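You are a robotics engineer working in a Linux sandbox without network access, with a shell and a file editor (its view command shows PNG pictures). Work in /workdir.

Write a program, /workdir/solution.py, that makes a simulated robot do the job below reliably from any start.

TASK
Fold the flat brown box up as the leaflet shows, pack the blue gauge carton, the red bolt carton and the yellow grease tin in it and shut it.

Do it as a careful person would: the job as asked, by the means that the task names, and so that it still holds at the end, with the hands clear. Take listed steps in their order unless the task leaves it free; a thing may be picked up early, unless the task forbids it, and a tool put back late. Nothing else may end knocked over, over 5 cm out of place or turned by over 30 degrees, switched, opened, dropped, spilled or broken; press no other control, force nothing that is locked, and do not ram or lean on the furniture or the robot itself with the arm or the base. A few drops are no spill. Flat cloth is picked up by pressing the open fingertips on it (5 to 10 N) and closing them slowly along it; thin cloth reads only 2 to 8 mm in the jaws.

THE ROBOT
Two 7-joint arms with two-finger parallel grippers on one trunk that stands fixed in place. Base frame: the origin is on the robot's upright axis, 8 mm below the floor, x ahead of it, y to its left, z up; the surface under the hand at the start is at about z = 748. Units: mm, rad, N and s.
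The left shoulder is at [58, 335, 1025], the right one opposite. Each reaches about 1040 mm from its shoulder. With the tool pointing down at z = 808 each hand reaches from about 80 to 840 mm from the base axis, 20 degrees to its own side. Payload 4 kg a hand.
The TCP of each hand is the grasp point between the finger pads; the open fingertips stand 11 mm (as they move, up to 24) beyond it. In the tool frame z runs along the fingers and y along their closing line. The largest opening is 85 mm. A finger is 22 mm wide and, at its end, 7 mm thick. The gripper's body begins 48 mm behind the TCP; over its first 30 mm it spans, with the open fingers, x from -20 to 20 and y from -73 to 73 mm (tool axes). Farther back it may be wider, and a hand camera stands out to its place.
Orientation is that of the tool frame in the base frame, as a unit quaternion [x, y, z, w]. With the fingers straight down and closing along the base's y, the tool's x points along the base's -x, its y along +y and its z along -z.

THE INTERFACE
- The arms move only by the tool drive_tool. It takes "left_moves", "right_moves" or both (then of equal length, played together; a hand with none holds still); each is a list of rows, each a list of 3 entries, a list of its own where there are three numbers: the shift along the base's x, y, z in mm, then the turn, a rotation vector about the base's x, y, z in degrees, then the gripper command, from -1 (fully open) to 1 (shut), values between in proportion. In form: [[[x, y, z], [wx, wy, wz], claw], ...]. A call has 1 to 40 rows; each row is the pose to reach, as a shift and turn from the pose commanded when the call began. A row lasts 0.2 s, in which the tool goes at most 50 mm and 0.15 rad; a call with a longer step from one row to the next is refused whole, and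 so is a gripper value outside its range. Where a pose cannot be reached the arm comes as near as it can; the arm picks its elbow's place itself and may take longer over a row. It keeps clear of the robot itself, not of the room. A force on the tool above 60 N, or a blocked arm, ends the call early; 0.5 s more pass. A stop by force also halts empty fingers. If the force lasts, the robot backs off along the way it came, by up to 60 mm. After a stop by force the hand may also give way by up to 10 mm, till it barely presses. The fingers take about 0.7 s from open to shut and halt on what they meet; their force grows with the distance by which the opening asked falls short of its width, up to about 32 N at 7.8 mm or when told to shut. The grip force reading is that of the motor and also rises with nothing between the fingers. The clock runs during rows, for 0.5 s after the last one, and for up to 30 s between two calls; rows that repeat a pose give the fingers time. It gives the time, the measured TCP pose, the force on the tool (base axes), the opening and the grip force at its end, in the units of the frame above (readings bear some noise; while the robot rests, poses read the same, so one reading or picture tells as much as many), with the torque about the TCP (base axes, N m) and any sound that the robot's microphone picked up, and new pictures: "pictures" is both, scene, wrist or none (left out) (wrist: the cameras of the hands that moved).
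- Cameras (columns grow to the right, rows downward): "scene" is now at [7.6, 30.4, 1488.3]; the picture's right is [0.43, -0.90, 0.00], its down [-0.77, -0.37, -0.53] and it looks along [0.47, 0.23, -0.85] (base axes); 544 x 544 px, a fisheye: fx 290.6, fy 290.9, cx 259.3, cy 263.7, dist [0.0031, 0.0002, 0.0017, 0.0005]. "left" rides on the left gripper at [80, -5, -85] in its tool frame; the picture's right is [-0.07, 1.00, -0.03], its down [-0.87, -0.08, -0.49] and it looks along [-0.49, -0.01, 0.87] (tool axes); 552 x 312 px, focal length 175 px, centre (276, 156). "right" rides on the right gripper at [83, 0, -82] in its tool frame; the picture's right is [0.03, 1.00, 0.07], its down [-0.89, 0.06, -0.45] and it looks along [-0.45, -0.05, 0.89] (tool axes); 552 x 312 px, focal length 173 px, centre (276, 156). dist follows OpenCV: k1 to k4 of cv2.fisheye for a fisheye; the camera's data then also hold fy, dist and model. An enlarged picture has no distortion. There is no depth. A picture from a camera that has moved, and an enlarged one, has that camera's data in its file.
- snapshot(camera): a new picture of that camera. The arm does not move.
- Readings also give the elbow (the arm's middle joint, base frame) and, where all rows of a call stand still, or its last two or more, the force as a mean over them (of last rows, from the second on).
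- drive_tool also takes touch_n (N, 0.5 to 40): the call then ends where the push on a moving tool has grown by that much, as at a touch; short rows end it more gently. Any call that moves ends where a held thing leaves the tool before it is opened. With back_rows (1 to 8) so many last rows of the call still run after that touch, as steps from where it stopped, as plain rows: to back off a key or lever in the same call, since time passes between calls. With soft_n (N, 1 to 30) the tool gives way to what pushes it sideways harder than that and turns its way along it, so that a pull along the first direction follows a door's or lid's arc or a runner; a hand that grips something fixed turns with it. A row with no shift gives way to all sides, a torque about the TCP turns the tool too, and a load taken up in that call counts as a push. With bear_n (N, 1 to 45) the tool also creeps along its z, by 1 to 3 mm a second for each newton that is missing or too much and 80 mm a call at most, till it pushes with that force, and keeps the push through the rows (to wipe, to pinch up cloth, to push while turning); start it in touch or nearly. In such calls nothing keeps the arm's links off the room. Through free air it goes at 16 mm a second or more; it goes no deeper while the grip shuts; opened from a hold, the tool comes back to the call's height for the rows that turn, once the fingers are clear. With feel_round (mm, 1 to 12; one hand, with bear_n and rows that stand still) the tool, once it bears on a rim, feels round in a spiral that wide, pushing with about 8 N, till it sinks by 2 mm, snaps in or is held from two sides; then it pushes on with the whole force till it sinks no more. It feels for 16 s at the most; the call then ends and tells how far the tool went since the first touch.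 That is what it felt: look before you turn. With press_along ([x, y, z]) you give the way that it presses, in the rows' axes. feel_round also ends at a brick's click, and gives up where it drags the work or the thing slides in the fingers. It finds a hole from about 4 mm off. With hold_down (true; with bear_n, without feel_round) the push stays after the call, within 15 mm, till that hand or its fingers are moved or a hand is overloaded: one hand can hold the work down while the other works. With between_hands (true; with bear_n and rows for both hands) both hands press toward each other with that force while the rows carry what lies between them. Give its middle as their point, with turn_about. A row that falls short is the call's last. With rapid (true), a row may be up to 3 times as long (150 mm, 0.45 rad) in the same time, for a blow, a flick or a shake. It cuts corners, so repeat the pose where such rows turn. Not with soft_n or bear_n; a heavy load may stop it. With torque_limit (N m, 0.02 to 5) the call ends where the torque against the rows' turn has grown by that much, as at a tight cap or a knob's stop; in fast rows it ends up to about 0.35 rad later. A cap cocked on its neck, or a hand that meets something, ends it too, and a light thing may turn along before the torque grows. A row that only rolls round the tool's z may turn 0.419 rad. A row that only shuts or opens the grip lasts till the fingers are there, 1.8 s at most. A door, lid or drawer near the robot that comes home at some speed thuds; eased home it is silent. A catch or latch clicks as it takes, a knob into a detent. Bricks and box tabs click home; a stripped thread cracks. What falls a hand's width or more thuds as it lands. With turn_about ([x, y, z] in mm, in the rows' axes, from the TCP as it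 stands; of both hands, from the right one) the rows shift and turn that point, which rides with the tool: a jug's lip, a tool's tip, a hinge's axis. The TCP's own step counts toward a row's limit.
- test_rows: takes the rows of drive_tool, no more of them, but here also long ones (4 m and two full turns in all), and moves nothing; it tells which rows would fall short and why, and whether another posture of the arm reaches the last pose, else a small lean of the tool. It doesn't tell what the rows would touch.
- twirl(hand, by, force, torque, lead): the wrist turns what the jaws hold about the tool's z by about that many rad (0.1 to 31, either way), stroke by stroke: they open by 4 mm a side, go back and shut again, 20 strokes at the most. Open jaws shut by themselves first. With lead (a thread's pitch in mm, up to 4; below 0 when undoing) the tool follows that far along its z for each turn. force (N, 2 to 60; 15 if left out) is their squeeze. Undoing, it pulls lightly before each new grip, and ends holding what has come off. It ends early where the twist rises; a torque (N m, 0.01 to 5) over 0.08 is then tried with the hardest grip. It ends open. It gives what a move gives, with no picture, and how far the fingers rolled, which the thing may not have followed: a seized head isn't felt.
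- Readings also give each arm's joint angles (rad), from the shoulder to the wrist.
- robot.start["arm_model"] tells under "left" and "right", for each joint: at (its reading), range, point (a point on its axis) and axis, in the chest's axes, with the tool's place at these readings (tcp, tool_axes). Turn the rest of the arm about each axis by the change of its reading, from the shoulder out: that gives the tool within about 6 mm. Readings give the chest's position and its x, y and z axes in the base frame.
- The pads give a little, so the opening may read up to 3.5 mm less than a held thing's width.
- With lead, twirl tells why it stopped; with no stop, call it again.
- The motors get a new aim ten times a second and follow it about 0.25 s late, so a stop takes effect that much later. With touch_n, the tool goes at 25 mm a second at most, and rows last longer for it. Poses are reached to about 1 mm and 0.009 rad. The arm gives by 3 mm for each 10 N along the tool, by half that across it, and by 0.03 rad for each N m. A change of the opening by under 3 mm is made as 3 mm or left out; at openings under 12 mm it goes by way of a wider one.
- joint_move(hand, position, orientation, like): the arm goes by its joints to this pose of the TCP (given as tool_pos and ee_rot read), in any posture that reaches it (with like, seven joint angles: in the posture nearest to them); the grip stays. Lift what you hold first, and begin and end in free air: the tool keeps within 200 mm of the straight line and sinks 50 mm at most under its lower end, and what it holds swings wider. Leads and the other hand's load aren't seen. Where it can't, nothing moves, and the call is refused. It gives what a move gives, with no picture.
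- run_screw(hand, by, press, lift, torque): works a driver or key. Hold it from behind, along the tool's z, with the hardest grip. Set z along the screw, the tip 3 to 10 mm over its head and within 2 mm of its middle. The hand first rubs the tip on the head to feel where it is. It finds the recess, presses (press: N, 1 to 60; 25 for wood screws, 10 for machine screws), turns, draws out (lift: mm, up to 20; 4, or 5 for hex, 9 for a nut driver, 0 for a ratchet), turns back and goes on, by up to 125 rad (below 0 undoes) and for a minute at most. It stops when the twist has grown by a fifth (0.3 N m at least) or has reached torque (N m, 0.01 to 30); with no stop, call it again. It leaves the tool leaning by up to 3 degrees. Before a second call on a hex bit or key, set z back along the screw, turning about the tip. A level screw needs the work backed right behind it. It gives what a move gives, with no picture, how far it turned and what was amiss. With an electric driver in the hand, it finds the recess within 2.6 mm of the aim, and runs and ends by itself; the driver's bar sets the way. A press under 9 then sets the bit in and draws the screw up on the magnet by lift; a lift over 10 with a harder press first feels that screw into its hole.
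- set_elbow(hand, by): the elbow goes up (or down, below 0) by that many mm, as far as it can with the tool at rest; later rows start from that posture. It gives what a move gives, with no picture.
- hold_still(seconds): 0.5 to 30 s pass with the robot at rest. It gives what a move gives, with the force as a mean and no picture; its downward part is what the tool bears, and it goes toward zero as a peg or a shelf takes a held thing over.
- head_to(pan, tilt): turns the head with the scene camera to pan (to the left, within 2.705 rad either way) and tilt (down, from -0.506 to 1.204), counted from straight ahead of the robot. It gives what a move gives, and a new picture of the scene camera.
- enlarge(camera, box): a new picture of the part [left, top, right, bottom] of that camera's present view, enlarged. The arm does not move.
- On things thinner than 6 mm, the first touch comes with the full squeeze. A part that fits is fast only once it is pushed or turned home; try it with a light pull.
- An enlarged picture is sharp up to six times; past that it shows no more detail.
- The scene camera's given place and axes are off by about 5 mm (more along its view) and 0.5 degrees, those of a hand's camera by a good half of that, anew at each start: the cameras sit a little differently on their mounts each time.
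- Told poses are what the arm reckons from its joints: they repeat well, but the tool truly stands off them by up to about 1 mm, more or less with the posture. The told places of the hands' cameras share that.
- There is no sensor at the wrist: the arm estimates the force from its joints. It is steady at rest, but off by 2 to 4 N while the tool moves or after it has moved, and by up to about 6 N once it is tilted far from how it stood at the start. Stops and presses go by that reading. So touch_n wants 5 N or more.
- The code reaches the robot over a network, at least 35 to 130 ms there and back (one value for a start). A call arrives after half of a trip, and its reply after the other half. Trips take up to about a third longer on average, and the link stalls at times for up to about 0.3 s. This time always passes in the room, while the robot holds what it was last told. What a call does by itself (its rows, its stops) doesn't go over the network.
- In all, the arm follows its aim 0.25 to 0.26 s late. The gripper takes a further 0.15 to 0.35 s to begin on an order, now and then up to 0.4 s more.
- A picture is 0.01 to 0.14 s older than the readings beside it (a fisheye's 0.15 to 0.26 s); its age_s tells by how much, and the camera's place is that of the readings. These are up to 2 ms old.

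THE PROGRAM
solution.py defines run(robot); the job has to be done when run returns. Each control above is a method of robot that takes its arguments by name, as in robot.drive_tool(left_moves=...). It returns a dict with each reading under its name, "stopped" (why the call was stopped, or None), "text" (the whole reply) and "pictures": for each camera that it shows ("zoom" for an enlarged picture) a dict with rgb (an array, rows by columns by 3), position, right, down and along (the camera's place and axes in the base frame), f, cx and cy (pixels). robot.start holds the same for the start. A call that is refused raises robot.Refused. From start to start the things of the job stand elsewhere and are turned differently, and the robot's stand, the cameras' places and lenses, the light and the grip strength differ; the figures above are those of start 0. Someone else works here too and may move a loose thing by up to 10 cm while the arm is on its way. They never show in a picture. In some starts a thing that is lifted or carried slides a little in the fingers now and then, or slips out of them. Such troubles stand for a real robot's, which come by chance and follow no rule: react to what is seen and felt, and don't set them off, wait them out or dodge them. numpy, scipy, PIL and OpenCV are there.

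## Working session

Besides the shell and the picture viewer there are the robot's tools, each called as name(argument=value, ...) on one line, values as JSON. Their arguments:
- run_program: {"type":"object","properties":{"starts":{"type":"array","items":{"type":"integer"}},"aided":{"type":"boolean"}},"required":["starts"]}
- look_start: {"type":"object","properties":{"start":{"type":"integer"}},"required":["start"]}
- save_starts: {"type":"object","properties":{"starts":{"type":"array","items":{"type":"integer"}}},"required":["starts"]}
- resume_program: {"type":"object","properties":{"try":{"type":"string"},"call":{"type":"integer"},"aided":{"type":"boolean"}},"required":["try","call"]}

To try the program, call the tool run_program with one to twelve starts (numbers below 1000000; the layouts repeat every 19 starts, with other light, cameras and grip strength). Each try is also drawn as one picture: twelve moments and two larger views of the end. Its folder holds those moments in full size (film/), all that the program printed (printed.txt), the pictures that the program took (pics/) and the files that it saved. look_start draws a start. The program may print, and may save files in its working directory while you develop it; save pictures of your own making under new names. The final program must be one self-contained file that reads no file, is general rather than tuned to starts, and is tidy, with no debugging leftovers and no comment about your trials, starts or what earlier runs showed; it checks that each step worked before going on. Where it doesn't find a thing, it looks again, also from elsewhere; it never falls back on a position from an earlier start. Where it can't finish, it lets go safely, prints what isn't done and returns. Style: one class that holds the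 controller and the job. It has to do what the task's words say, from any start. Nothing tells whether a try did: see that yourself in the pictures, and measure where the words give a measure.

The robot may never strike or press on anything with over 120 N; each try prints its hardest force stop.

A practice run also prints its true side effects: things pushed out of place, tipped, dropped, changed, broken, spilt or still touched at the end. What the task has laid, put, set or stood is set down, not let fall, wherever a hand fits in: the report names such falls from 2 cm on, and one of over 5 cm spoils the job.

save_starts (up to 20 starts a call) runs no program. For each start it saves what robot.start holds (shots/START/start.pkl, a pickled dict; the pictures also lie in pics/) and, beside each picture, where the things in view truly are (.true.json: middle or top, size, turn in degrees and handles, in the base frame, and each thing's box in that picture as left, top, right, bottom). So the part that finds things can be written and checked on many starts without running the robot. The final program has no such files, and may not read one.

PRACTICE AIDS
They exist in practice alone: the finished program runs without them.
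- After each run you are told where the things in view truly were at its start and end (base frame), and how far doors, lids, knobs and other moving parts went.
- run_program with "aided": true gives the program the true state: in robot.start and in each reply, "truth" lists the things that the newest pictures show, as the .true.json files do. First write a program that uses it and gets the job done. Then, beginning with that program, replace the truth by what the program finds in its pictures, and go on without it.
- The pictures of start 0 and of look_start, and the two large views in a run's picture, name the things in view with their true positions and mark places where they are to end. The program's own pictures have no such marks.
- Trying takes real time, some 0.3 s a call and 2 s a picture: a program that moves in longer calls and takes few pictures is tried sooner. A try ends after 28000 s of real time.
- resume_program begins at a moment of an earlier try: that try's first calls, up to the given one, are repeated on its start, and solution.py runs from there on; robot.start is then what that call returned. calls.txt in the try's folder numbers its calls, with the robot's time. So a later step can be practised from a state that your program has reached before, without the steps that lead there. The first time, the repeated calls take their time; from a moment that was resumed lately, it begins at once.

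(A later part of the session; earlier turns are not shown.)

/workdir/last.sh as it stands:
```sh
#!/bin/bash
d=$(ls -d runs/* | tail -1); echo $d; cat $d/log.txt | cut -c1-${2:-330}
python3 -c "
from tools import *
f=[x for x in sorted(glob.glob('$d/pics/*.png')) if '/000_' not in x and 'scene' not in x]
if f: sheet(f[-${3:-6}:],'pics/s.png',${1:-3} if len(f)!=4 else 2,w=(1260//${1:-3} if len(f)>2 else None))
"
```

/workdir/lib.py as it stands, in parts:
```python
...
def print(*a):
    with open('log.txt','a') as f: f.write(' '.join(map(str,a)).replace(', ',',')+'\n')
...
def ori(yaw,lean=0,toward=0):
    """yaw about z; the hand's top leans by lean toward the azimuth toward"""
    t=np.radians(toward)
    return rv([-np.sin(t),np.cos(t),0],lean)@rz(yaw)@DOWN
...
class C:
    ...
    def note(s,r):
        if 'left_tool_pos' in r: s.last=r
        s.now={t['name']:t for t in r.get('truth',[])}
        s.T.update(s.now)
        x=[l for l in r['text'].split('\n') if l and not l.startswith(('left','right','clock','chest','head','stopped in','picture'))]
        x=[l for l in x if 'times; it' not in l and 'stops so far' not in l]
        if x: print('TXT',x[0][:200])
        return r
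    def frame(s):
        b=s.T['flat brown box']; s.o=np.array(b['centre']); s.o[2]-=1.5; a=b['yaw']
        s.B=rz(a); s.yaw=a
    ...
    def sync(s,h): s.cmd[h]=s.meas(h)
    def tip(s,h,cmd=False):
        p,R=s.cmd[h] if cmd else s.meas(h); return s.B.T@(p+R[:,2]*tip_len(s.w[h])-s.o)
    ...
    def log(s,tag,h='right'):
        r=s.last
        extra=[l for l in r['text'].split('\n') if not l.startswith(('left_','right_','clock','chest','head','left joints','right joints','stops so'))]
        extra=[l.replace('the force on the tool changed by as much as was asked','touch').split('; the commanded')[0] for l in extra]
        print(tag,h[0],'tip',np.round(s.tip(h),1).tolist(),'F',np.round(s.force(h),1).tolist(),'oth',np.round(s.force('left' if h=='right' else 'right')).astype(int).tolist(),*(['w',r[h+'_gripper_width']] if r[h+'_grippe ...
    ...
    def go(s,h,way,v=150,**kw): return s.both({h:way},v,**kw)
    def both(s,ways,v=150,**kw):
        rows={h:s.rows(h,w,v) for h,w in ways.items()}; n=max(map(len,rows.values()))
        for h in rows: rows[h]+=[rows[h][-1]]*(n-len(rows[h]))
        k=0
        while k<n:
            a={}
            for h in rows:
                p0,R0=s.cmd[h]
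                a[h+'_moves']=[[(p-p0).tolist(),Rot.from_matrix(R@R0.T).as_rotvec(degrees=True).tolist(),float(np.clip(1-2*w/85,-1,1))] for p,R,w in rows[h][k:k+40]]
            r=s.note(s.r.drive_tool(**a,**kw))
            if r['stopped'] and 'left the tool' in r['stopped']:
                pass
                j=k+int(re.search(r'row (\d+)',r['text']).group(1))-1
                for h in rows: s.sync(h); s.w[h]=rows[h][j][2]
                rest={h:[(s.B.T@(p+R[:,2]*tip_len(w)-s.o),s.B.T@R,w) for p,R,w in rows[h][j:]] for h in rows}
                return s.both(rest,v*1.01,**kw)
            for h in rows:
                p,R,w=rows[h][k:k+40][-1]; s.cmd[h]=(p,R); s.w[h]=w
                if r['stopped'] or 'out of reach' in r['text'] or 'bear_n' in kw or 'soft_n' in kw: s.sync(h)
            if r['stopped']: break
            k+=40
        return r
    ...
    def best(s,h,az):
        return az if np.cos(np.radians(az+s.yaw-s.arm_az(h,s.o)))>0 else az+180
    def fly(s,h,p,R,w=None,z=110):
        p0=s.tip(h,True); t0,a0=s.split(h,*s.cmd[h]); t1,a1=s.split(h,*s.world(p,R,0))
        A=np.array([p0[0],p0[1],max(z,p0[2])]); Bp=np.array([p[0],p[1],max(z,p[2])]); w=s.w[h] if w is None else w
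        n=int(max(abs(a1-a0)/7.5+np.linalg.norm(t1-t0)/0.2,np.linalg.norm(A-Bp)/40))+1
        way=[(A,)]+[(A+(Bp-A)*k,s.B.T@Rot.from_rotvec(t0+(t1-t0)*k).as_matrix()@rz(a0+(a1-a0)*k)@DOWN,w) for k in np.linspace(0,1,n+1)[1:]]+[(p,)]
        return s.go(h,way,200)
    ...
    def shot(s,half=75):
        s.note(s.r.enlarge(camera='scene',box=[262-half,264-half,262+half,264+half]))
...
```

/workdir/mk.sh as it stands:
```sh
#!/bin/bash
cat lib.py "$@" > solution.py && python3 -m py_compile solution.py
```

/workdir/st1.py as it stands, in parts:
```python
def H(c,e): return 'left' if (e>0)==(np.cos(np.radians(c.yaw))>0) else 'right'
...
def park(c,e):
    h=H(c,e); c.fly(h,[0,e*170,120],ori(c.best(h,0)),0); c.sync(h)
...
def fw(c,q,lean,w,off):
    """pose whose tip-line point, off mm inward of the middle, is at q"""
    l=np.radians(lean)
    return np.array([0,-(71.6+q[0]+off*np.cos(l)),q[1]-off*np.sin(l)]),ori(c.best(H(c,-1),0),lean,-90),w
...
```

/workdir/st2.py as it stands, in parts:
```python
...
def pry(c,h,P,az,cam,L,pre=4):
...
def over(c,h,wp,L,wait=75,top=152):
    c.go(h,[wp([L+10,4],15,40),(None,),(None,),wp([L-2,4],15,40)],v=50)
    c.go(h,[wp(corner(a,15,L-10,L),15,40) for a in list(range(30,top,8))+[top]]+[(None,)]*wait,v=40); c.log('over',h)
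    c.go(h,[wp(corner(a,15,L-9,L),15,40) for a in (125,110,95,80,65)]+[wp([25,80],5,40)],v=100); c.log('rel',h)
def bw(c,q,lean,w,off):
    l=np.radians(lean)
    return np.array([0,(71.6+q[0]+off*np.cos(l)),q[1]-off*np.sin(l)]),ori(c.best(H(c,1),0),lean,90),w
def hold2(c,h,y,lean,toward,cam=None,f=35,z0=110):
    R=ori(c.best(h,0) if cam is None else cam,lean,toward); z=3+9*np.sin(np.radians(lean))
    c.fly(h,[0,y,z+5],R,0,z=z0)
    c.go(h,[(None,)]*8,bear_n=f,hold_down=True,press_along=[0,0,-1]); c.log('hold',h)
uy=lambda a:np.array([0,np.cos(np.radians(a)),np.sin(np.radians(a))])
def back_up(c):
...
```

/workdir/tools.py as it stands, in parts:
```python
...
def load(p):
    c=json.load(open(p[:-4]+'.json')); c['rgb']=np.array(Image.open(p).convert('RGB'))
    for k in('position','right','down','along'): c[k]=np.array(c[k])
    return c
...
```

```bash
cd /workdir && cat > e10.py <<'E'
def run(robot):
    c=C(robot); c.shot(60); c.frame(); h='left'; g='right'; c.log('s',h)
    R=ori(c.best(g,0),35,-90)
    c.go(h,[(c.tip(h,True)+[0,45,0],ori(c.best(h,0),35,90))],v=30); c.log('back',h)
    c.fly(g,[0,-55,62],R,0,z=90)
    c.go(g,[([0,-55,40],)],v=8,touch_n=6); c.log('t',g)
    for k in range(4):
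        c.go(g,[(c.tip(g,True)-[0,0,2],)],v=10); c.log('p',g)
    c.shot(60)
    c.go(h,[(c.tip(h,True)+[0,0,25],)],v=10); c.log('h up',h)
    for k in range(6):
        c.go(g,[(c.tip(g,True)+[0,0,4],)],v=10); c.log('up',g)
    c.shot(60)
E
./mk.sh st1.py st2.py e10.py; python3 -c "
import json,glob
f=sorted(glob.glob('shots/5/pics/*scene*.true.json'))[0]
for t in json.load(open(f))['things']:
    if 'box' in t['name']: print(json.dumps(t)[:420])
"
```

```text
{"name": "flat brown box", "centre": [443.0, 21.0, 737.0], "size": [163.0, 143.0, 3.0], "yaw": -5.0, "tilt": 0, "foot_top_z": [735.0, 738.0], "box": [338, 316, 407, 387]}
{"name": "flat brown box inside", "top": [443.0, 22.0, 738.0], "size": [136.0, 106.0], "yaw": -5.0}
{"name": "flat brown box lid flap", "centre": [466.0, 290.0, 737.0], "handles": [[467.0, 302.0, 737.0]], "moves": "turns", "axis": [1.0, -0.08, 0.0], "pivot": [464.0, 271.0, 737.0], "now": 0.0, "shut_open": [90.0, 0.0], "box": [281, 288, 317, 322]}
{"name": "flat brown box right lid wing", "centre": [553.0, 200.0, 737.0], "handles": [[567.0, 210.0, 737.0]], "moves": "turns", "axis": [-0.08, -1.0, 0.0], "pivot": [535.0, 199.0, 737.0], "now": 0.0, "shut_open": [90.0, 0.0], "box": [320, 286, 353, 310]}
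{"name": "flat brown box lid", "centre": [459.0, 205.0, 737.0], "moves": "turns", "axis": [1.0, -0.08, 0.0], "pivot": [453.0, 139.0, 737.0], "now": -0.0, "shut_open": [90.0, 0.0], "box": [288, 290, 354, 349]}
{"name": "flat brown box wall top", "centre": [433.0, -101.0, 737.0], "moves": "turns", "axis": [-1.0, 0.08, 0.0], "pivot": [433.0, -98.0, 737.0], "now": -0.0, "shut_open": [90.0, 0.0], "box": [397, 349, 421, 393]}
{"name": "flat brown box front wall", "centre": [435.0, -74.0, 737.0], "moves": "turns", "axis": [-1.0, 0.08, 0.0], "pivot": [437.0, -51.0, 737.0], "now": -0.0, "shut_open": [90.0, 0.0], "box": [380, 341, 421, 395]}
{"name": "flat brown box inner wall", "centre": [431.0, -128.0, 737.0], "handles": [[430.0, -143.0, 737.0]], "moves": "turns", "axis": [-1.0, 0.08, 0.0], "pivot": [433.0, -104.0, 737.0], "now": 0.0, "shut_open": [90.0, 0.0], "box": [397, 350, 432, 403]}
{"name": "flat brown box right front ear", "centre": [540.0, -85.0, 737.0], "handles": [[534.0, -108.0, 737.0]], "moves": "turns", "axis": [-1.0, 0.08, 0.0], "pivot": [543.0, -56.0, 737.0], "now": -0.0, "shut_open": [90.0, 0.0], "box": [405, 329, 427, 352]}
{"name": "flat brown box right back ear", "centre": [556.0, 106.0, 737.0], "handles": [[553.0, 127.0, 737.0]], "moves": "turns", "axis": [1.0, -0.08, 0.0], "pivot": [554.0, 80.0, 737.0], "now": 0.0, "shut_open": [90.0, 0.0], "box": [354, 302, 375, 318]}
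{"name": "flat brown box left lid wing", "centre": [364.0, 216.0, 737.0], "handles": [[352.0, 228.0, 737.0]], "moves": "turns", "axis": [0.08, 1.0, 0.0], "pivot": [382.0, 212.0, 737.0], "now": 0.0, "shut_open": [90.0, 0.0], "box": [287, 324, 325, 350]}
{"name": "flat brown box back wall", "centre": [451.0, 116.0, 737.0], "moves": "turns", "axis": [1.0, -0.08, 0.0], "pivot": [449.0, 92.0, 737.0], "now": -0.0, "shut_open": [90.0, 0.0], "box": [326, 309, 367, 358]}
{"name": "flat brown box left front ear", "centre": [330.0, -68.0, 737.0], "handles": [[338.0, -91.0, 737.0]], "moves": "turns", "axis": [-1.0, 0.08, 0.0], "pivot": [332.0, -39.0, 737.0], "now": -0.0, "shut_open": [90.0, 0.0], "box": [372, 383, 399, 408]}
```

resume_program(try="026_start5", call=211, aided=true)

```text
start 5: the program ran to its end; ended at 534 s after 17 calls; force stops 0; side effects: kit box lid is still touched; picture: runs/027_start5/film.png
truly, at the start (base frame, mm): flat brown box middle [443.0, 21.0, 737.0], turned -5.0 degrees; blue gauge carton middle [602.0, 150.0, 745.0], turned 166.0 degrees; flat brown box inside top [443.0, 22.0, 738.0], turned -5.0 degrees; red bolt carton middle [627.0, 244.0, 746.0], turned -40.0 degrees; yellow grease tin middle [667.0, -22.0, 746.0], turned 161.0 degrees; flat brown box lid flap middle [466.0, 290.0, 737.0], turned to 0.0 degrees (shut 90.0, open 0.0); flat brown box right lid wing middle [553.0, 200.0, 737.0], turned to 0.0 degrees (shut 90.0, open 0.0); flat brown box lid middle [459.0, 205.0, 737.0], turned to -0.0 degrees (shut 90.0, open 0.0); flat brown box wall top middle [433.0, -101.0, 737.0], turned to -0.0 degrees (shut 90.0, open 0.0); flat brown box front wall middle [435.0, -74.0, 737.0], turned to -0.0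 degrees (shut 90.0, open 0.0); flat brown box inner wall middle [431.0, -128.0, 737.0], turned to 0.0 degrees (shut 90.0, open 0.0); flat brown box right front ear middle [540.0, -85.0, 737.0], turned to -0.0 degrees (shut 90.0, open 0.0); flat brown box right back ear middle [556.0, 106.0, 737.0], turned to 0.0 degrees (shut 90.0, open 0.0); flat brown box left lid wing middle [364.0, 216.0, 737.0], turned to 0.0 degrees (shut 90.0, open 0.0); flat brown box back wall middle [451.0, 116.0, 737.0], turned to -0.0 degrees (shut 90.0, open 0.0); flat brown box left front ear middle [330.0, -68.0, 737.0], turned to -0.0 degrees (shut 90.0, open 0.0)
truly, at the end (base frame, mm): flat brown box middle [445.0, 11.0, 737.0], turned -5.0 degrees; blue gauge carton middle [413.0, 34.0, 748.0], turned 85.0 degrees; red bolt carton middle [481.0, 38.0, 749.0], turned -5.0 degrees; yellow grease tin middle [474.0, -16.0, 749.0], turned -95.0 degrees; flat brown box lid middle [446.0, 24.0, 805.0], turned to 76.0 degrees (shut 90.0, open 0.0); flat brown box lid flap middle [440.0, -46.0, 808.0], turned to 87.3 degrees (shut 90.0, open 0.0); flat brown box wall top middle [439.0, -57.0, 784.0], turned to 80.8 degrees (shut 90.0, open 0.0); flat brown box front wall middle [438.0, -60.0, 761.0], turned to 89.5 degrees (shut 90.0, open 0.0); flat brown box inner wall middle [439.0, -53.0, 762.0], turned to 98.2 degrees (shut 90.0, open 0.0); flat brown box left front ear middle [386.0, -52.0, 761.0], turned to 89.6 degrees (shut 90.0, open 0.0); flat brown box left lid wing middle [368.0, 22.0, 789.0], turned to 87.5 degrees (shut 90.0, open 0.0); flat brown box back wall middle [452.0, 85.0, 760.0], turned to 85.3 degrees (shut 90.0, open 0.0); flat brown box right lid wing middle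 [523.0, 8.0, 789.0], turned to 87.5 degrees (shut 90.0, open 0.0); flat brown box left back ear middle [397.0, 85.0, 761.0], turned to 89.2 degrees (shut 90.0, open 0.0); flat brown box right back ear middle [507.0, 74.0, 761.0], turned to 89.2 degrees (shut 90.0, open 0.0); flat brown box left side middle [364.0, 19.0, 761.0], turned to 89.5 degrees (shut 90.0, open 0.0)
truly, parts that move: flat brown box lid flap turns from 90 (shut) to 0 (open) degrees: 0 at the start, 0 to 126.5 on the way, 87.3 at the end; flat brown box right lid wing turns from 90 (shut) to 0 (open) degrees: 0 at the start, 0 to 87.7 on the way, 87.5 at the end; flat brown box lid turns from 90 (shut) to 0 (open) degrees: -0 at the start, -0 to 93.2 on the way, 76 at the end; flat brown box wall top turns from 90 (shut) to 0 (open) degrees: -0 at the start, -0 to 80.9 on the way, 80.8 at the end; flat brown box front wall turns from 90 (shut) to 0 (open) degrees: -0 at the start, -0 to 90.5 on the way, 89.5 at the end; flat brown box inner wall turns from 90 (shut) to 0 (open) degrees: 0 at the start, 0 to 98.3 on the way, 98.2 at the end; flat brown box right front ear turns from 90 (shut) to 0 (open) degrees: -0 at the start, -0 to -0 on the way, -0 at the end; flat brown box right back ear turns from 90 (shut) to 0 (open) degrees: 0 at the start, 0 to 90.1 on the way, 89.2 at the end
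```

```bash
cd /workdir && ./last.sh
```

```text
runs/027_start5
s l tip [-2.2,-29.0,47.3] F [1.3,-1.7,3.5] oth [1,2,1] Ls=89 Rs=89 LFe=90 F=90 T=81 I=98 B=90 Lid=91 Lw=88 Rw=88 Fl=89 box=[444,1,737],-5,0 
back l tip [-1.9,15.2,48.2] F [2.3,-3.5,2.5] oth [1,2,0] Ls=90 Rs=90 LBe=90 RBe=90 Lid=93 Fl=87 box=[445,11,737],-5,0 
t r tip [-0.2,-55.0,52.2] F [1.1,-0.6,2.3] oth [2,-2,1]  stopped in row 10 (right hand): touch
p r tip [-0.2,-55.0,51.8] F [0.1,-1.4,5.1] oth [2,-2,1]  
p r tip [-0.1,-54.6,51.5] F [-0.4,-1.7,8.6] oth [2,-2,1]  
p r tip [0.1,-54.0,50.9] F [-1.1,-1.7,12.8] oth [2,-2,1]  
p r tip [0.1,-54.0,50.8] F [-1.5,-1.6,15.6] oth [2,-2,1]  
h up l tip [-2.2,16.6,73.4] F [1.1,-0.6,-0.6] oth [-1,-2,16] LBe=89 RBe=89 B=87 Lid=90 Fl=90 
up r tip [-0.0,-54.8,51.3] F [-0.1,-1.9,10.2] oth [1,-1,-1] B=86 Lid=78 Fl=92 
up r tip [0.1,-54.9,52.1] F [0.9,-0.5,2.1] oth [1,-1,-1] B=85 Lid=77 
up r tip [-0.3,-55.3,55.6] F [0.7,-0.5,0.8] oth [1,-1,0] Lid=76 Fl=91 
up r tip [0.9,-55.5,60.2] F [0.7,-0.7,0.1] oth [1,0,0] Fl=88 
up r tip [-0.2,-55.2,64.1] F [0.6,0.5,-0.7] oth [1,0,0] Fl=87 
up r tip [-0.4,-55.4,67.7] F [1.0,0.9,-0.7] oth [1,-1,0]  
```

View /workdir/pics/s.png

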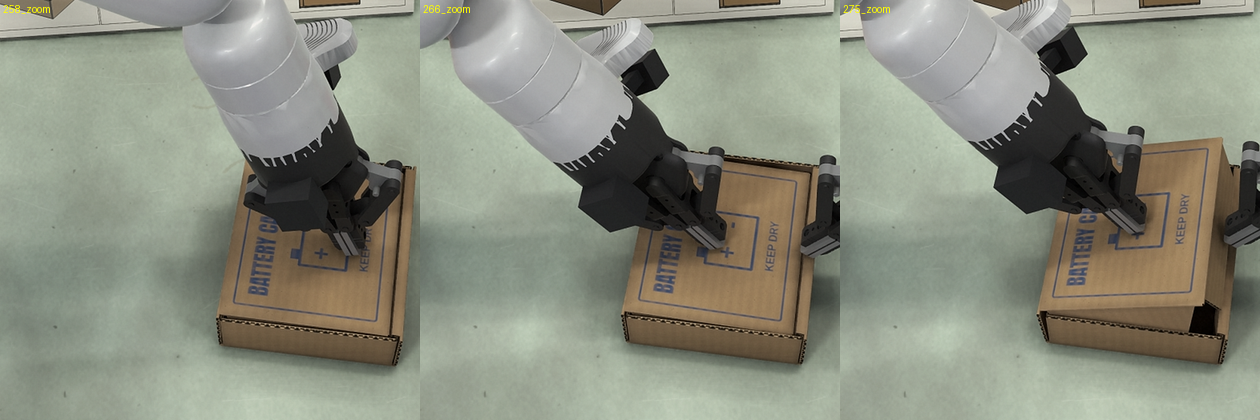

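```bash
cd /workdir && cat > st3.py <<'E'
def pack(c):
    for n,h,xy,az in(('blue gauge carton','left',(-34,20),90),('red bolt carton','left',(33,29),0),('yellow grease tin','right',(32,-22),90)):
        t=c.T[n]; p=c.B.T@(np.array(t['centre'])-c.o); p[2]=8; w=t['size'][1]
        c.fly(h,p,ori(c.best(h,t['yaw']-c.yaw)),w+25,z=190)
        c.go(h,[(None,None,w-2),(None,)])
        c.fly(h,[*xy,20],ori(c.best(h,az)),z=190)
        c.go(h,[([*xy,5],)],v=10,touch_n=5); c.go(h,[(None,None,w+8)]); c.go(h,[([*xy,190],)])
        if n[0]!='b': c.fly(h,[0,280 if h=='left' else -170,190],ori(0))
pol=lambda r,a:np.array([r*np.cos(np.radians(a)),r*np.sin(np.radians(a))])
def shut1(c):
    h=H(c,1); g=H(c,-1); L=50
    c.fly(g,*fw(c,[-3,56],25,9,4.5)); c.go(g,[fw(c,[-3,42],25,9,4.5)],v=8,touch_n=5); c.log('rim',g)
    c.go(g,[(c.tip(g,True)-[0,0,6],)],v=10)
    inner=lambda q,l=L,w=0: bw(c,q,l,w,w/2+7)
    lid=lambda r,a,t=14:[0,48.6]+pol(r,a)+pol(1.5+max(0,t*np.sin(np.radians(a+L-180))),a-90)
    c.fly(h,*inner([200,55]),z=190)
    c.go(h,[inner(pol(160,a)) for a in range(20,76,11)]+[inner(lid(85,90))],v=80); c.log('a',h)
    c.go(h,[inner(lid(r,a,7),L,w) for r,a,w in((75,105,30),(75,120,60),(76,132,80),(77,142,80))]+[straddle(c,147,3)],v=30); c.log('b',h); c.shot(60)
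def straddle(c,a,gap=0,r=70,w=80):
    q=[0,48.6]+pol(r,a)+pol(1.5,a-90)
    return bw(c,q,np.degrees(np.arccos((1.5+gap-q[0])/w)),w,w/2)
def shut2(c,fl=103):
    h=H(c,1); g=H(c,-1); W=22
    def flap(a,f,r):
        q=[143.2,48.6]+pol(132.8,a)+pol(r,a+f)+pol(1.5,a+f-90); return fw(c,[-q[0],q[1]],45,W,W/2+7)
    c.go(g,[fw(c,[3,58],25,9,4.5),fw(c,[35,70],45,W,W/2+7),fw(c,[35,100],45,W,W/2+7)],v=60); c.log('off',g)
    c.go(h,[straddle(c,153,1),straddle(c,159)],v=25); c.log('c',h); c.shot(60)
    c.go(g,[flap(159,f,28) for f in (30,45,60,75,90,fl)],v=25); c.log('flap',g); c.shot(60)
    for a,f,r in((161,fl,28),(163,fl-1,28),(165,fl-3,25),(168,fl-7,18)):
        c.both({h:[straddle(c,a)],g:[flap(a,f,r)]},v=25); c.log(f'l{a}',h)
    c.shot(60)
    c.go(g,[fw(c,[60,90],45,W,W/2+7)],v=80); c.log('off',g)
    c.go(h,[straddle(c,175,1),straddle(c,183,2)]+[(None,)]*25,v=15); c.log('home',h); c.shot(60)
    c.go(h,[straddle(c,175,6),straddle(c,160,10),bw(c,[0,130],20,80,0)],v=40); c.log('rel',h)
    c.r.hold_still(seconds=30); c.shot(60); c.log('end',h)
E
cat > e11.py <<'E'
def run(robot):
    c=C(robot); c.shot(100); c.frame(); g='right'; h='left'
    hold2(c,g,10,27,-90,-90); c.frame()
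    wp=back_up(c)
    hold2(c,g,150,30,-90,z0=170)
    c.go(h,[(None,None,20)]); c.log('free',h)
    over(c,h,wp,37.5,0,100)
    over(c,h,pry(c,h,(77.2,205),0,90,38),38,top=160); over(c,h,pry(c,h,(-77.2,205),180,90,38),38,top=166)
    c.fly(h,[0,330,150],ori(0))
    c.sync(g); c.go(g,[([0,71.6,8]+78*uy(a),) for a in range(0,71,10)]+[([0,90,170],)],v=40); c.log('rel',g)
    park(c,-1); c.log('end',g); c.shot(100); c.frame(); pack(c); c.shot(); c.frame(); shut1(c); shut2(c)
E
sed -i 's/for a in (125,110,95,80,65)\]+\[wp(\[25,80\],5,40)\]/for a in range(top-25,int(top*.4),-15)]+[wp([25+(152-top)*.4,80],5,40)]/' st2.py
./mk.sh st1.py st2.py st3.py e11.py
```

```text
(no output)
```

resume_program(try="019_start5", call=90, aided=true)

```text
start 5: the program ran to its end; ended at 499 s after 96 calls; force stops 0; side effects: kit meter broken; kit box lid is still touched; kit meter was dropped, not set down; blue gauge carton was let fall 8 cm into its place; picture: runs/028_start5/film.png
truly, at the start (base frame, mm): flat brown box middle [443.0, 21.0, 737.0], turned -5.0 degrees; blue gauge carton middle [602.0, 150.0, 745.0], turned 166.0 degrees; flat brown box inside top [443.0, 22.0, 738.0], turned -5.0 degrees; red bolt carton middle [627.0, 244.0, 746.0], turned -40.0 degrees; yellow grease tin middle [667.0, -22.0, 746.0], turned 161.0 degrees; flat brown box lid flap middle [466.0, 290.0, 737.0], turned to 0.0 degrees (shut 90.0, open 0.0); flat brown box right lid wing middle [553.0, 200.0, 737.0], turned to 0.0 degrees (shut 90.0, open 0.0); flat brown box lid middle [459.0, 205.0, 737.0], turned to -0.0 degrees (shut 90.0, open 0.0); flat brown box wall top middle [433.0, -101.0, 737.0], turned to -0.0 degrees (shut 90.0, open 0.0); flat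 brown box front wall middle [435.0, -74.0, 737.0], turned to -0.0 degrees (shut 90.0, open 0.0); flat brown box inner wall middle [431.0, -128.0, 737.0], turned to 0.0 degrees (shut 90.0, open 0.0); flat brown box right front ear middle [540.0, -85.0, 737.0], turned to -0.0 degrees (shut 90.0, open 0.0); flat brown box right back ear middle [556.0, 106.0, 737.0], turned to 0.0 degrees (shut 90.0, open 0.0); flat brown box left lid wing middle [364.0, 216.0, 737.0], turned to 0.0 degrees (shut 90.0, open 0.0); flat brown box back wall middle [451.0, 116.0, 737.0], turned to -0.0 degrees (shut 90.0, open 0.0); flat brown box left front ear middle [330.0, -68.0, 737.0], turned to -0.0 degrees (shut 90.0, open 0.0)
truly, at the end (base frame, mm): flat brown box middle [446.0, 23.0, 737.0], turned -6.0 degrees; blue gauge carton middle [606.0, 147.0, 745.0], turned 167.0 degrees; flat brown box inside top [446.0, 25.0, 738.0], turned -6.0 degrees; red bolt carton middle [482.0, 49.0, 749.0], turned -6.0 degrees; yellow grease tin middle [476.0, -1.0, 749.0], turned -96.0 degrees; flat brown box lid middle [452.0, 79.0, 835.0], turned to 58.6 degrees (shut 90.0, open 0.0); flat brown box lid flap middle [447.0, 34.0, 908.0], turned to -5.0 degrees (shut 90.0, open 0.0); flat brown box left lid wing middle [375.0, 70.0, 828.0], turned to 94.7 degrees (shut 90.0, open 0.0); flat brown box right lid wing middle [527.0, 55.0, 828.0], turned to 90.8 degrees (shut 90.0, open 0.0); flat brown box wall top middle [439.0, -45.0, 785.0], turned to 80.8 degrees (shut 90.0, open 0.0); flat brown box front wall middle [439.0, -48.0, 761.0], turned to 89.5 degrees (shut 90.0, open 0.0); flat brown box inner wall middle [440.0, -41.0, 762.0], turned to 98.2 degrees (shut 90.0, open 0.0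); flat brown box back wall middle [454.0, 105.0, 758.0], turned to 64.2 degrees (shut 90.0, open 0.0); flat brown box left front ear middle [387.0, -40.0, 761.0], turned to 89.6 degrees (shut 90.0, open 0.0); flat brown box right front ear middle [492.0, -50.0, 761.0], turned to 89.6 degrees (shut 90.0, open 0.0); flat brown box right back ear middle [508.0, 87.0, 761.0], turned to 87.5 degrees (shut 90.0, open 0.0)
truly, parts that move: flat brown box lid flap turns from 90 (shut) to 0 (open) degrees: 0 at the start, -19.3 to 91.7 on the way, -5 at the end; flat brown box right lid wing turns from 90 (shut) to 0 (open) degrees: 0 at the start, 0 to 153.8 on the way, 90.8 at the end; flat brown box lid turns from 90 (shut) to 0 (open) degrees: -0 at the start, -0.1 to 87.9 on the way, 58.6 at the end; flat brown box wall top turns from 90 (shut) to 0 (open) degrees: -0 at the start, -0 to 80.8 on the way, 80.8 at the end; flat brown box front wall turns from 90 (shut) to 0 (open) degrees: -0 at the start, -0 to 90.5 on the way, 89.5 at the end; flat brown box inner wall turns from 90 (shut) to 0 (open) degrees: 0 at the start, 0 to 98.4 on the way, 98.2 at the end; flat brown box right front ear turns from 90 (shut) to 0 (open) degrees: -0 at the start, -0 to 90.8 on the way, 89.6 at the end; flat brown box right back ear turns from 90 (shut) to 0 (open) degrees: 0 at the start, 0 to 90 on the way, 87.5 at the end
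```

```bash
cd /workdir && ./last.sh 3 200 | grep -v -E '^(touch|edge|push)'
```

```text
runs/028_start5
hold r tip [0.3,10.4,6.5] F [-8.3,-7.5,35.1] oth [1,0,1] Ls=89 Rs=89 RFe=90 LBe=81 RBe=81 F=90 T=81 I=98 box=[445,22,737],-5,0 
lift l tip [0.1,232.6,32.5] F [-2.4,7.8,5.3] oth [-7,-6,34] w 85.5 Fl=52 
rel l tip [-0.3,254.4,19.0] F [1.3,-0.6,1.5] oth [-7,-6,34] w 85.3 Fl=25 
pinch l tip [1.3,262.0,17.7] F [3.7,3.0,3.5] oth [-7,-6,34] w 2.9 Fl=60 
up l tip [0.2,33.4,193.9] F [-0.3,-0.6,3.6] oth [-7,-6,34] w 2.9 LBe=89 RBe=89 B=84 Lid=23 Fl=-5 
rest l tip [1.3,202.1,151.5] F [2.4,2.0,2.0] oth [-6,-5,33] w 2.9 LBe=84 RBe=84 B=36 Lid=16 Fl=7 box=[446,23,737],-5,0 
down l tip [0.7,259.8,18.2] F [0.1,-0.4,7.3] oth [1,0,0] w 2.9 B=35 Lid=6 Fl=59 box=[446,37,789],-6,41 
hold r tip [1.0,149.9,2.7] F [-8.1,-13.3,34.9] oth [1,1,8] box=[446,39,788],-6,41 
free l tip [0.5,259.8,16.9] F [2.3,2.3,0.0] oth [-8,-13,35] w 20.0 Fl=47 
over l tip [-0.0,231.4,36.0] F [-0.9,4.0,2.8] oth [-8,-13,35] w 40.0 Fl=92 
rel l tip [0.6,279.4,81.5] F [1.1,-1.0,0.4] oth [-8,-13,35] w 40.0 Fl=44 
lift l tip [60.3,205.2,32.2] F [7.5,1.1,3.7] oth [-8,-13,35] w 85.3 Rw=52 
rel l tip [82.2,204.8,17.4] F [0.3,-0.4,3.2] oth [-8,-13,35] w 84.7 Rw=24 
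over l tip [35.7,205.5,18.6] F [1.5,-0.2,3.6] oth [-7,-12,34] w 40.3 Rw=154 box=[447,39,788],-6,41 
rel l tip [81.7,204.9,81.0] F [-0.3,-1.5,-0.2] oth [-7,-12,35] w 40.0 Rw=92 
lift l tip [-56.5,205.8,30.5] F [-11.5,1.7,5.6] oth [-6,-11,33] w 85.5 Lw=49 box=[447,40,788],-6,41 
rel l tip [-77.1,204.7,18.6] F [-0.3,-0.1,1.1] oth [-6,-11,34] w 85.3 Lw=22 
over l tip [-27.5,204.4,16.3] F [-1.2,-3.3,5.0] oth [-6,-10,34] w 40.3 Lw=161 
rel l tip [-73.6,204.8,81.4] F [1.2,0.3,0.4] oth [-6,-10,35] w 40.3 Lw=96 
rel r tip [-2.6,88.1,146.9] F [-0.2,-0.9,0.9] oth [-1,0,1] LBe=83 RBe=83 B=34 box=[446,22,737],-6,0 
end r tip [-2.2,-172.6,97.8] F [-0.1,1.0,0.3] oth [-1,0,1]  
TXT heard: crack,thud
rim r tip [0.0,-73.3,47.3] F [-0.2,0.3,1.5] oth [0,-1,1] w 9.6 LFe=90 stopped in row 6 (right hand): touch
a l tip [-0.3,77.8,127.7] F [1.3,1.6,0.4] oth [-2,-2,12] LFe=91 RFe=91 B=78 Lid=18 
b l tip [0.1,45.9,65.0] F [2.2,1.1,3.1] oth [0,-3,8] w 80.9 LFe=90 RFe=90 LBe=89 RBe=89 B=82 Lid=63 Lw=95 Fl=-17 box=[446,21,737],-5,0 
off r tip [-0.8,-119.4,87.0] F [0.5,-0.9,0.2] oth [2,-1,1] w 21.5 LBe=90 RBe=90 B=90 Lid=55 Fl=-5 
c l tip [-0.1,40.3,53.2] F [0.6,-0.5,2.5] oth [1,-1,0] w 80.3 Lid=67 
flap r tip [0.9,-74.3,57.9] F [0.2,-10.2,4.6] oth [2,6,2] w 21.5 LBe=89 RBe=89 B=85 Lid=73 Fl=-6 box=[448,24,737],-5,0 
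l161 l tip [0.8,43.9,52.4] F [-0.6,8.1,3.5] oth [1,-11,5] w 80.9 Lid=74 Rw=91 Fl=-4 box=[448,25,737],-5,0 
l163 l tip [0.8,43.6,51.6] F [1.0,6.4,4.4] oth [1,-11,6] w 81.2 Lid=76 Fl=-3 
l165 l tip [1.0,43.5,51.0] F [1.9,5.8,6.2] oth [0,-11,5] w 81.2 Lid=77 Fl=-5 
l168 l tip [0.8,42.9,48.5] F [1.7,6.9,8.2] oth [2,-7,4] w 81.2 B=86 Lid=79 Fl=-18 
off r tip [-0.4,-143.7,77.7] F [1.2,-0.2,-0.1] oth [3,0,1] w 21.5 LBe=90 RBe=90 B=90 Lid=76 Fl=-5 box=[446,23,737],-6,0 
home l tip [-0.4,38.5,33.8] F [-0.5,-0.5,8.0] oth [2,0,0] w 80.9 Lid=88 
rel l tip [0.2,71.7,130.6] F [0.6,-0.8,-0.7] oth [2,-1,0] w 80.0 LBe=88 RBe=88 B=64 Lid=58 
end l tip [0.2,71.7,130.6] F [0.6,-0.8,-0.7] oth [2,-1,0] w 80.0 Lid=59 
```

View /workdir/pics/s.png

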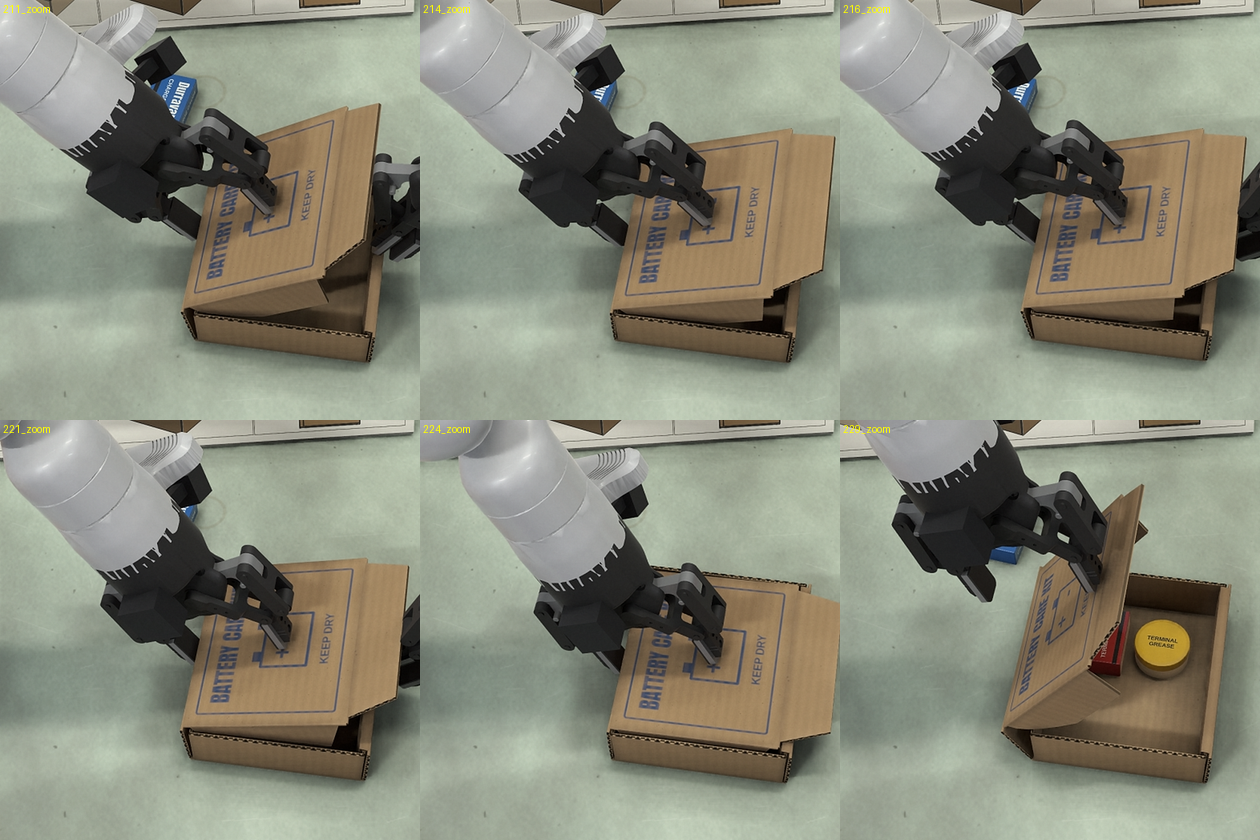

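```bash
cd /workdir && cat runs/028_start5/printed.txt | tail -5 | cut -c1-600; sed -n '135,190p' runs/028_start5/calls.txt | tr '\n' ';' | sed 's/drive_tool/d/g'; echo; wc -l runs/028_start5/calls.txt; tail -55 runs/028_start5/calls.txt | tr '\n' ';' | sed 's/drive_tool/d/g'
```

```text
135 359.7 s d;136 362.8 s d;137 365.1 s d;138 368.6 s d;139 374.6 s d;140 376.9 s d;141 376.9 s enlarge;142 380.1 s d;143 381.5 s d;144 382.9 s d;145 387.0 s d;146 389.2 s d;147 390.4 s d;148 392.3 s d;149 395.7 s d;150 396.8 s d;151 400.9 s d;152 402.9 s d;153 404.1 s d;154 406.0 s d;155 408.3 s d;156 412.2 s d;157 413.7 s d;158 419.0 s d;159 421.1 s d;160 422.3 s d;161 424.8 s d;162 428.1 s d;163 428.2 s enlarge;164 430.9 s d;165 432.6 s d;166 433.8 s d;167 437.4 s d;168 441.4 s d;169 445.3 s d;170 445.4 s enlarge;171 447.7 s d;172 449.1 s d;173 449.1 s enlarge;174 452.9 s d;175 452.9 s enlarge;176 453.6 s d;177 454.4 s d;178 455.1 s d;179 455.9 s d;180 455.9 s enlarge;181 457.4 s d;182 464.2 s d;183 464.2 s enlarge;184 467.9 s d;185 498.5 s hold_still;186 498.5 s enlarge;
186 runs/028_start5/calls.txt
132 336.1 s d;133 342.6 s d;134 351.1 s d;135 359.7 s d;136 362.8 s d;137 365.1 s d;138 368.6 s d;139 374.6 s d;140 376.9 s d;141 376.9 s enlarge;142 380.1 s d;143 381.5 s d;144 382.9 s d;145 387.0 s d;146 389.2 s d;147 390.4 s d;148 392.3 s d;149 395.7 s d;150 396.8 s d;151 400.9 s d;152 402.9 s d;153 404.1 s d;154 406.0 s d;155 408.3 s d;156 412.2 s d;157 413.7 s d;158 419.0 s d;159 421.1 s d;160 422.3 s d;161 424.8 s d;162 428.1 s d;163 428.2 s enlarge;164 430.9 s d;165 432.6 s d;166 433.8 s d;167 437.4 s d;168 441.4 s d;169 445.3 s d;170 445.4 s enlarge;171 447.7 s d;172 449.1 s d;173 449.1 s enlarge;174 452.9 s d;175 452.9 s enlarge;176 453.6 s d;177 454.4 s d;178 455.1 s d;179 455.9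 s d;180 455.9 s enlarge;181 457.4 s d;182 464.2 s d;183 464.2 s enlarge;184 467.9 s d;185 498.5 s hold_still;186 498.5 s enlarge;
```

```bash
cd /workdir && python3 - <<'E'
s=open('st3.py').read()
s=s.replace("""        c.go(h,[(None,None,w-2),(None,)])
""","""        for k in (2,5):
            r=c.go(h,[(None,None,w-k),(None,)]); print(w-k,r[h+'_gripper_width'],r[h+'_gripper_force'])
""")
s=s.replace("c.fly(g,*fw(c,[-3,56],25,9,4.5)); c.go(g,[fw(c,[-3,42],25,9,4.5)],v=8,touch_n=5)","c.fly(g,*fw(c,[-6,56],45,22,11)); c.go(g,[fw(c,[-6,42],45,22,11)],v=8,touch_n=5)")
s=s.replace("fw(c,[3,58],25,9,4.5),","fw(c,[-3,58],45,22,11),")
s=s.replace("bw(c,[0,130],20,80,0)]","bw(c,[30,130],30,80,0),bw(c,[160,150],30,80,0)]")
open('st3.py','w').write(s)
E
cat > e12.py <<'E'
def run(robot):
    c=C(robot); c.shot(100); c.frame(); pack(c); c.shot(); c.frame(); shut1(c); shut2(c)
E
./mk.sh st1.py st2.py st3.py e12.py
```

```text
(no output)
```

resume_program(try="028_start5", call=141, aided=true)

```text
start 5: the program ran to its end; ended at 511 s after 50 calls; force stops 0; side effects: kit meter broken; picture: runs/029_start5/film.png
truly, at the start (base frame, mm): flat brown box middle [443.0, 21.0, 737.0], turned -5.0 degrees; blue gauge carton middle [602.0, 150.0, 745.0], turned 166.0 degrees; flat brown box inside top [443.0, 22.0, 738.0], turned -5.0 degrees; red bolt carton middle [627.0, 244.0, 746.0], turned -40.0 degrees; yellow grease tin middle [667.0, -22.0, 746.0], turned 161.0 degrees; flat brown box lid flap middle [466.0, 290.0, 737.0], turned to 0.0 degrees (shut 90.0, open 0.0); flat brown box right lid wing middle [553.0, 200.0, 737.0], turned to 0.0 degrees (shut 90.0, open 0.0); flat brown box lid middle [459.0, 205.0, 737.0], turned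 to -0.0 degrees (shut 90.0, open 0.0); flat brown box wall top middle [433.0, -101.0, 737.0], turned to -0.0 degrees (shut 90.0, open 0.0); flat brown box front wall middle [435.0, -74.0, 737.0], turned to -0.0 degrees (shut 90.0, open 0.0); flat brown box inner wall middle [431.0, -128.0, 737.0], turned to 0.0 degrees (shut 90.0, open 0.0); flat brown box right front ear middle [540.0, -85.0, 737.0], turned to -0.0 degrees (shut 90.0, open 0.0); flat brown box right back ear middle [556.0, 106.0, 737.0], turned to 0.0 degrees (shut 90.0, open 0.0); flat brown box left lid wing middle [364.0, 216.0, 737.0], turned to 0.0 degrees (shut 90.0, open 0.0); flat brown box back wall middle [451.0, 116.0, 737.0], turned to -0.0 degrees (shut 90.0, open 0.0); flat brown box left front ear middle [330.0, -68.0, 737.0], turned to -0.0 degrees (shut 90.0, open 0.0)
truly, at the end (base frame, mm): flat brown box middle [446.0, 21.0, 737.0], turned -5.0 degrees; blue gauge carton middle [602.0, 148.0, 745.0], turned 165.0 degrees; flat brown box inside top [446.0, 22.0, 738.0], turned -5.0 degrees; red bolt carton middle [482.0, 47.0, 749.0], turned -6.0 degrees; flat brown box wall top middle [439.0, -48.0, 784.0], turned to 88.2 degrees (shut 90.0, open 0.0); flat brown box lid flap middle [440.0, -37.0, 803.0], turned to 89.0 degrees (shut 90.0, open 0.0); flat brown box front wall middle [439.0, -51.0, 761.0], turned to 89.3 degrees (shut 90.0, open 0.0); flat brown box inner wall middle [440.0, -44.0, 761.0], turned to 90.9 degrees (shut 90.0, open 0.0); flat brown box left front ear middle [387.0, -43.0, 761.0], turned to 89.6 degrees (shut 90.0, open 0.0); flat brown box right front ear middle [492.0, -52.0, 761.0], turned to 89.6 degrees (shut 90.0, open 0.0); flat brown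 box lid middle [447.0, 32.0, 802.0], turned to 78.2 degrees (shut 90.0, open 0.0); flat brown box left lid wing middle [371.0, 31.0, 786.0], turned to 95.7 degrees (shut 90.0, open 0.0); flat brown box right lid wing middle [522.0, 17.0, 786.0], turned to 91.5 degrees (shut 90.0, open 0.0); flat brown box left side middle [364.0, 28.0, 761.0], turned to 89.0 degrees (shut 90.0, open 0.0); flat brown box right side middle [527.0, 13.0, 761.0], turned to 89.0 degrees (shut 90.0, open 0.0); flat brown box back wall middle [452.0, 94.0, 761.0], turned to 85.7 degrees (shut 90.0, open 0.0)
truly, parts that move: flat brown box lid flap turns from 90 (shut) to 0 (open) degrees: 0 at the start, -5.4 to 91.8 on the way, 89 at the end; flat brown box right lid wing turns from 90 (shut) to 0 (open) degrees: 0 at the start, 0 to 153.8 on the way, 91.5 at the end; flat brown box lid turns from 90 (shut) to 0 (open) degrees: -0 at the start, -0.1 to 78.3 on the way, 78.2 at the end; flat brown box wall top turns from 90 (shut) to 0 (open) degrees: -0 at the start, -0 to 88.2 on the way, 88.2 at the end; flat brown box front wall turns from 90 (shut) to 0 (open) degrees: -0 at the start, -0 to 90.3 on the way, 89.3 at the end; flat brown box inner wall turns from 90 (shut) to 0 (open) degrees: 0 at the start, 0 to 98.4 on the way, 90.9 at the end; flat brown box right front ear turns from 90 (shut) to 0 (open) degrees: -0 at the start, -0 to 90.7 on the way, 89.6 at the end; flat brown box right back ear turns from 90 (shut) to 0 (open) degrees: 0 at the start, 0 to 90 on the way, 89.2 at the end
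```

```bash
cd /workdir && ./last.sh 3 200 | grep -v -E '^(touch|edge|push)'
```

```text
runs/029_start5
40.0 41.2 23.6
TXT heard: crack
37.0 38.9 7.3
34.0 35.7 8.2
31.0 35.1 34.0
45.0 47.3 17.6
42.0 47.3 37.5
rim r tip [0.1,-73.2,41.7] F [1.2,-0.2,1.0] oth [0,-1,2] w 22.0 Ls=89 Rs=89 LFe=90 RFe=90 LBe=83 RBe=83 F=90 T=81 I=98 Lid=6 Fl=44 box=[446,21,737],-6,0 stopped in row 7 (right hand): touch
a l tip [-1.1,77.6,128.5] F [1.7,-0.1,-0.5] oth [0,-1,11] LFe=91 RFe=91 B=78 Lid=18 Lw=96 Rw=92 
b l tip [-0.1,46.1,63.7] F [2.4,0.3,-0.8] oth [0,0,11] w 80.0 LBe=90 RBe=90 B=90 Lid=55 
off r tip [-0.0,-119.9,87.2] F [0.4,0.1,-0.4] oth [1,-2,1] w 21.5 Lid=54 box=[445,20,737],-6,0 
c l tip [-0.2,40.6,52.9] F [2.4,-1.4,0.7] oth [0,0,0] w 80.0 Lid=67 
flap r tip [-0.2,-71.5,56.1] F [1.6,-3.0,1.9] oth [3,2,-2] w 21.5 LFe=90 RFe=90 LBe=89 RBe=89 B=86 Lid=72 Fl=91 box=[445,22,737],-6,0 
l161 l tip [-0.5,40.4,51.8] F [3.4,2.6,1.0] oth [1,-2,1] w 80.3 Lid=74 Fl=92 box=[445,21,737],-6,0 
l163 l tip [0.1,40.2,51.1] F [0.5,1.5,1.3] oth [0,-2,1] w 80.0 Lid=76 
l165 l tip [-0.2,39.8,49.2] F [1.3,1.9,1.9] oth [0,-2,1] w 80.0 Lid=77 Fl=90 
l168 l tip [-0.0,39.4,49.2] F [2.1,1.9,7.1] oth [0,0,1] w 80.3 F=89 
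off r tip [-0.2,-144.2,77.2] F [-0.4,0.7,0.9] oth [2,2,7] w 21.5  
home l tip [1.1,35.1,49.6] F [-1.5,1.2,32.4] oth [0,0,1] w 82.1 T=88 I=91 Lid=78 Fl=89 box=[446,18,737],-6,0 
rel l tip [0.7,233.3,148.9] F [2.6,-0.4,0.7] oth [1,0,1] w 78.9 box=[446,21,737],-5,0 
end l tip [0.7,233.3,148.9] F [2.6,-0.4,0.7] oth [1,0,1] w 78.9  
```

View /workdir/pics/s.png

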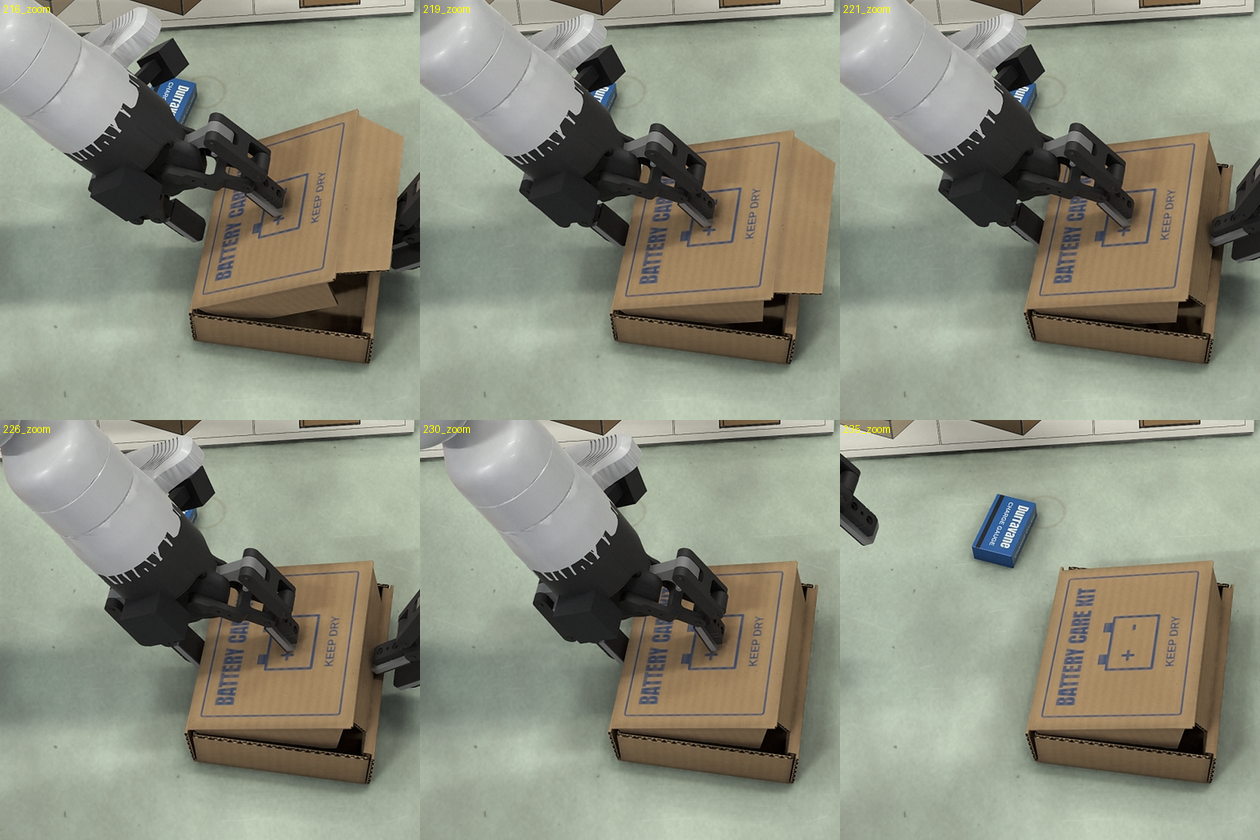

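```bash
cd /workdir && python3 - <<'E'
s=open('st3.py').read()
s=s.replace("""        for k in (2,5):
            r=c.go(h,[(None,None,w-k),(None,)]); print(w-k,r[h+'_gripper_width'],r[h+'_gripper_force'])
""","""        c.go(h,[(None,None,w+5),(None,)])
        for k in np.arange(0,4,.35):
            r=jaws(c,h,w+4,w-k); print(round(w-k,2),r[h+'_gripper_width'],r[h+'_gripper_force'])
            if r[h+'_gripper_force']>7: break
        r=c.go(h,[(p+[0,0,12],)],v=40); print('lift',r[h+'_gripper_width'],r[h+'_gripper_force'])
""")
s=s.replace("        c.fly(h,[*xy,20],ori(c.best(h,az)),z=190)\n","        r=c.fly(h,[*xy,20],ori(c.best(h,az)),z=190); print('over',r[h+'_gripper_width'],r[h+'_gripper_force'])\n")
s="""def jaws(c,h,*ws):
    c.w[h]=ws[-1]
    return c.note(c.r.drive_tool(**{h+'_moves':[[[0,0,0],[0,0,0],1-2*w/85] for w in ws for i in range(3)]}))
"""+s
s=s.replace("""    c.go(g,[flap(159,f,28) for f in (30,45,60,75,90,fl)],v=25); c.log('flap',g); c.shot(60)
    for a,f,r in((161,fl,28),(163,fl-1,28),(165,fl-3,25),(168,fl-7,18)):""","""    c.go(g,[flap(159,f,28) for f in (30,45,60,75,90,fl)],v=25); c.log('flap',g); c.shot(60)
    for f in (108,112,116): c.go(g,[flap(159,f,28)],v=25); c.log(f'flap{f}',g)
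    return
    for a,f,r in((161,fl,28),(163,fl-1,28),(165,fl-3,25),(168,fl-7,18)):""")
open('st3.py','w').write(s)
E
./mk.sh st1.py st2.py st3.py e12.py
```

```text
(no output)
```

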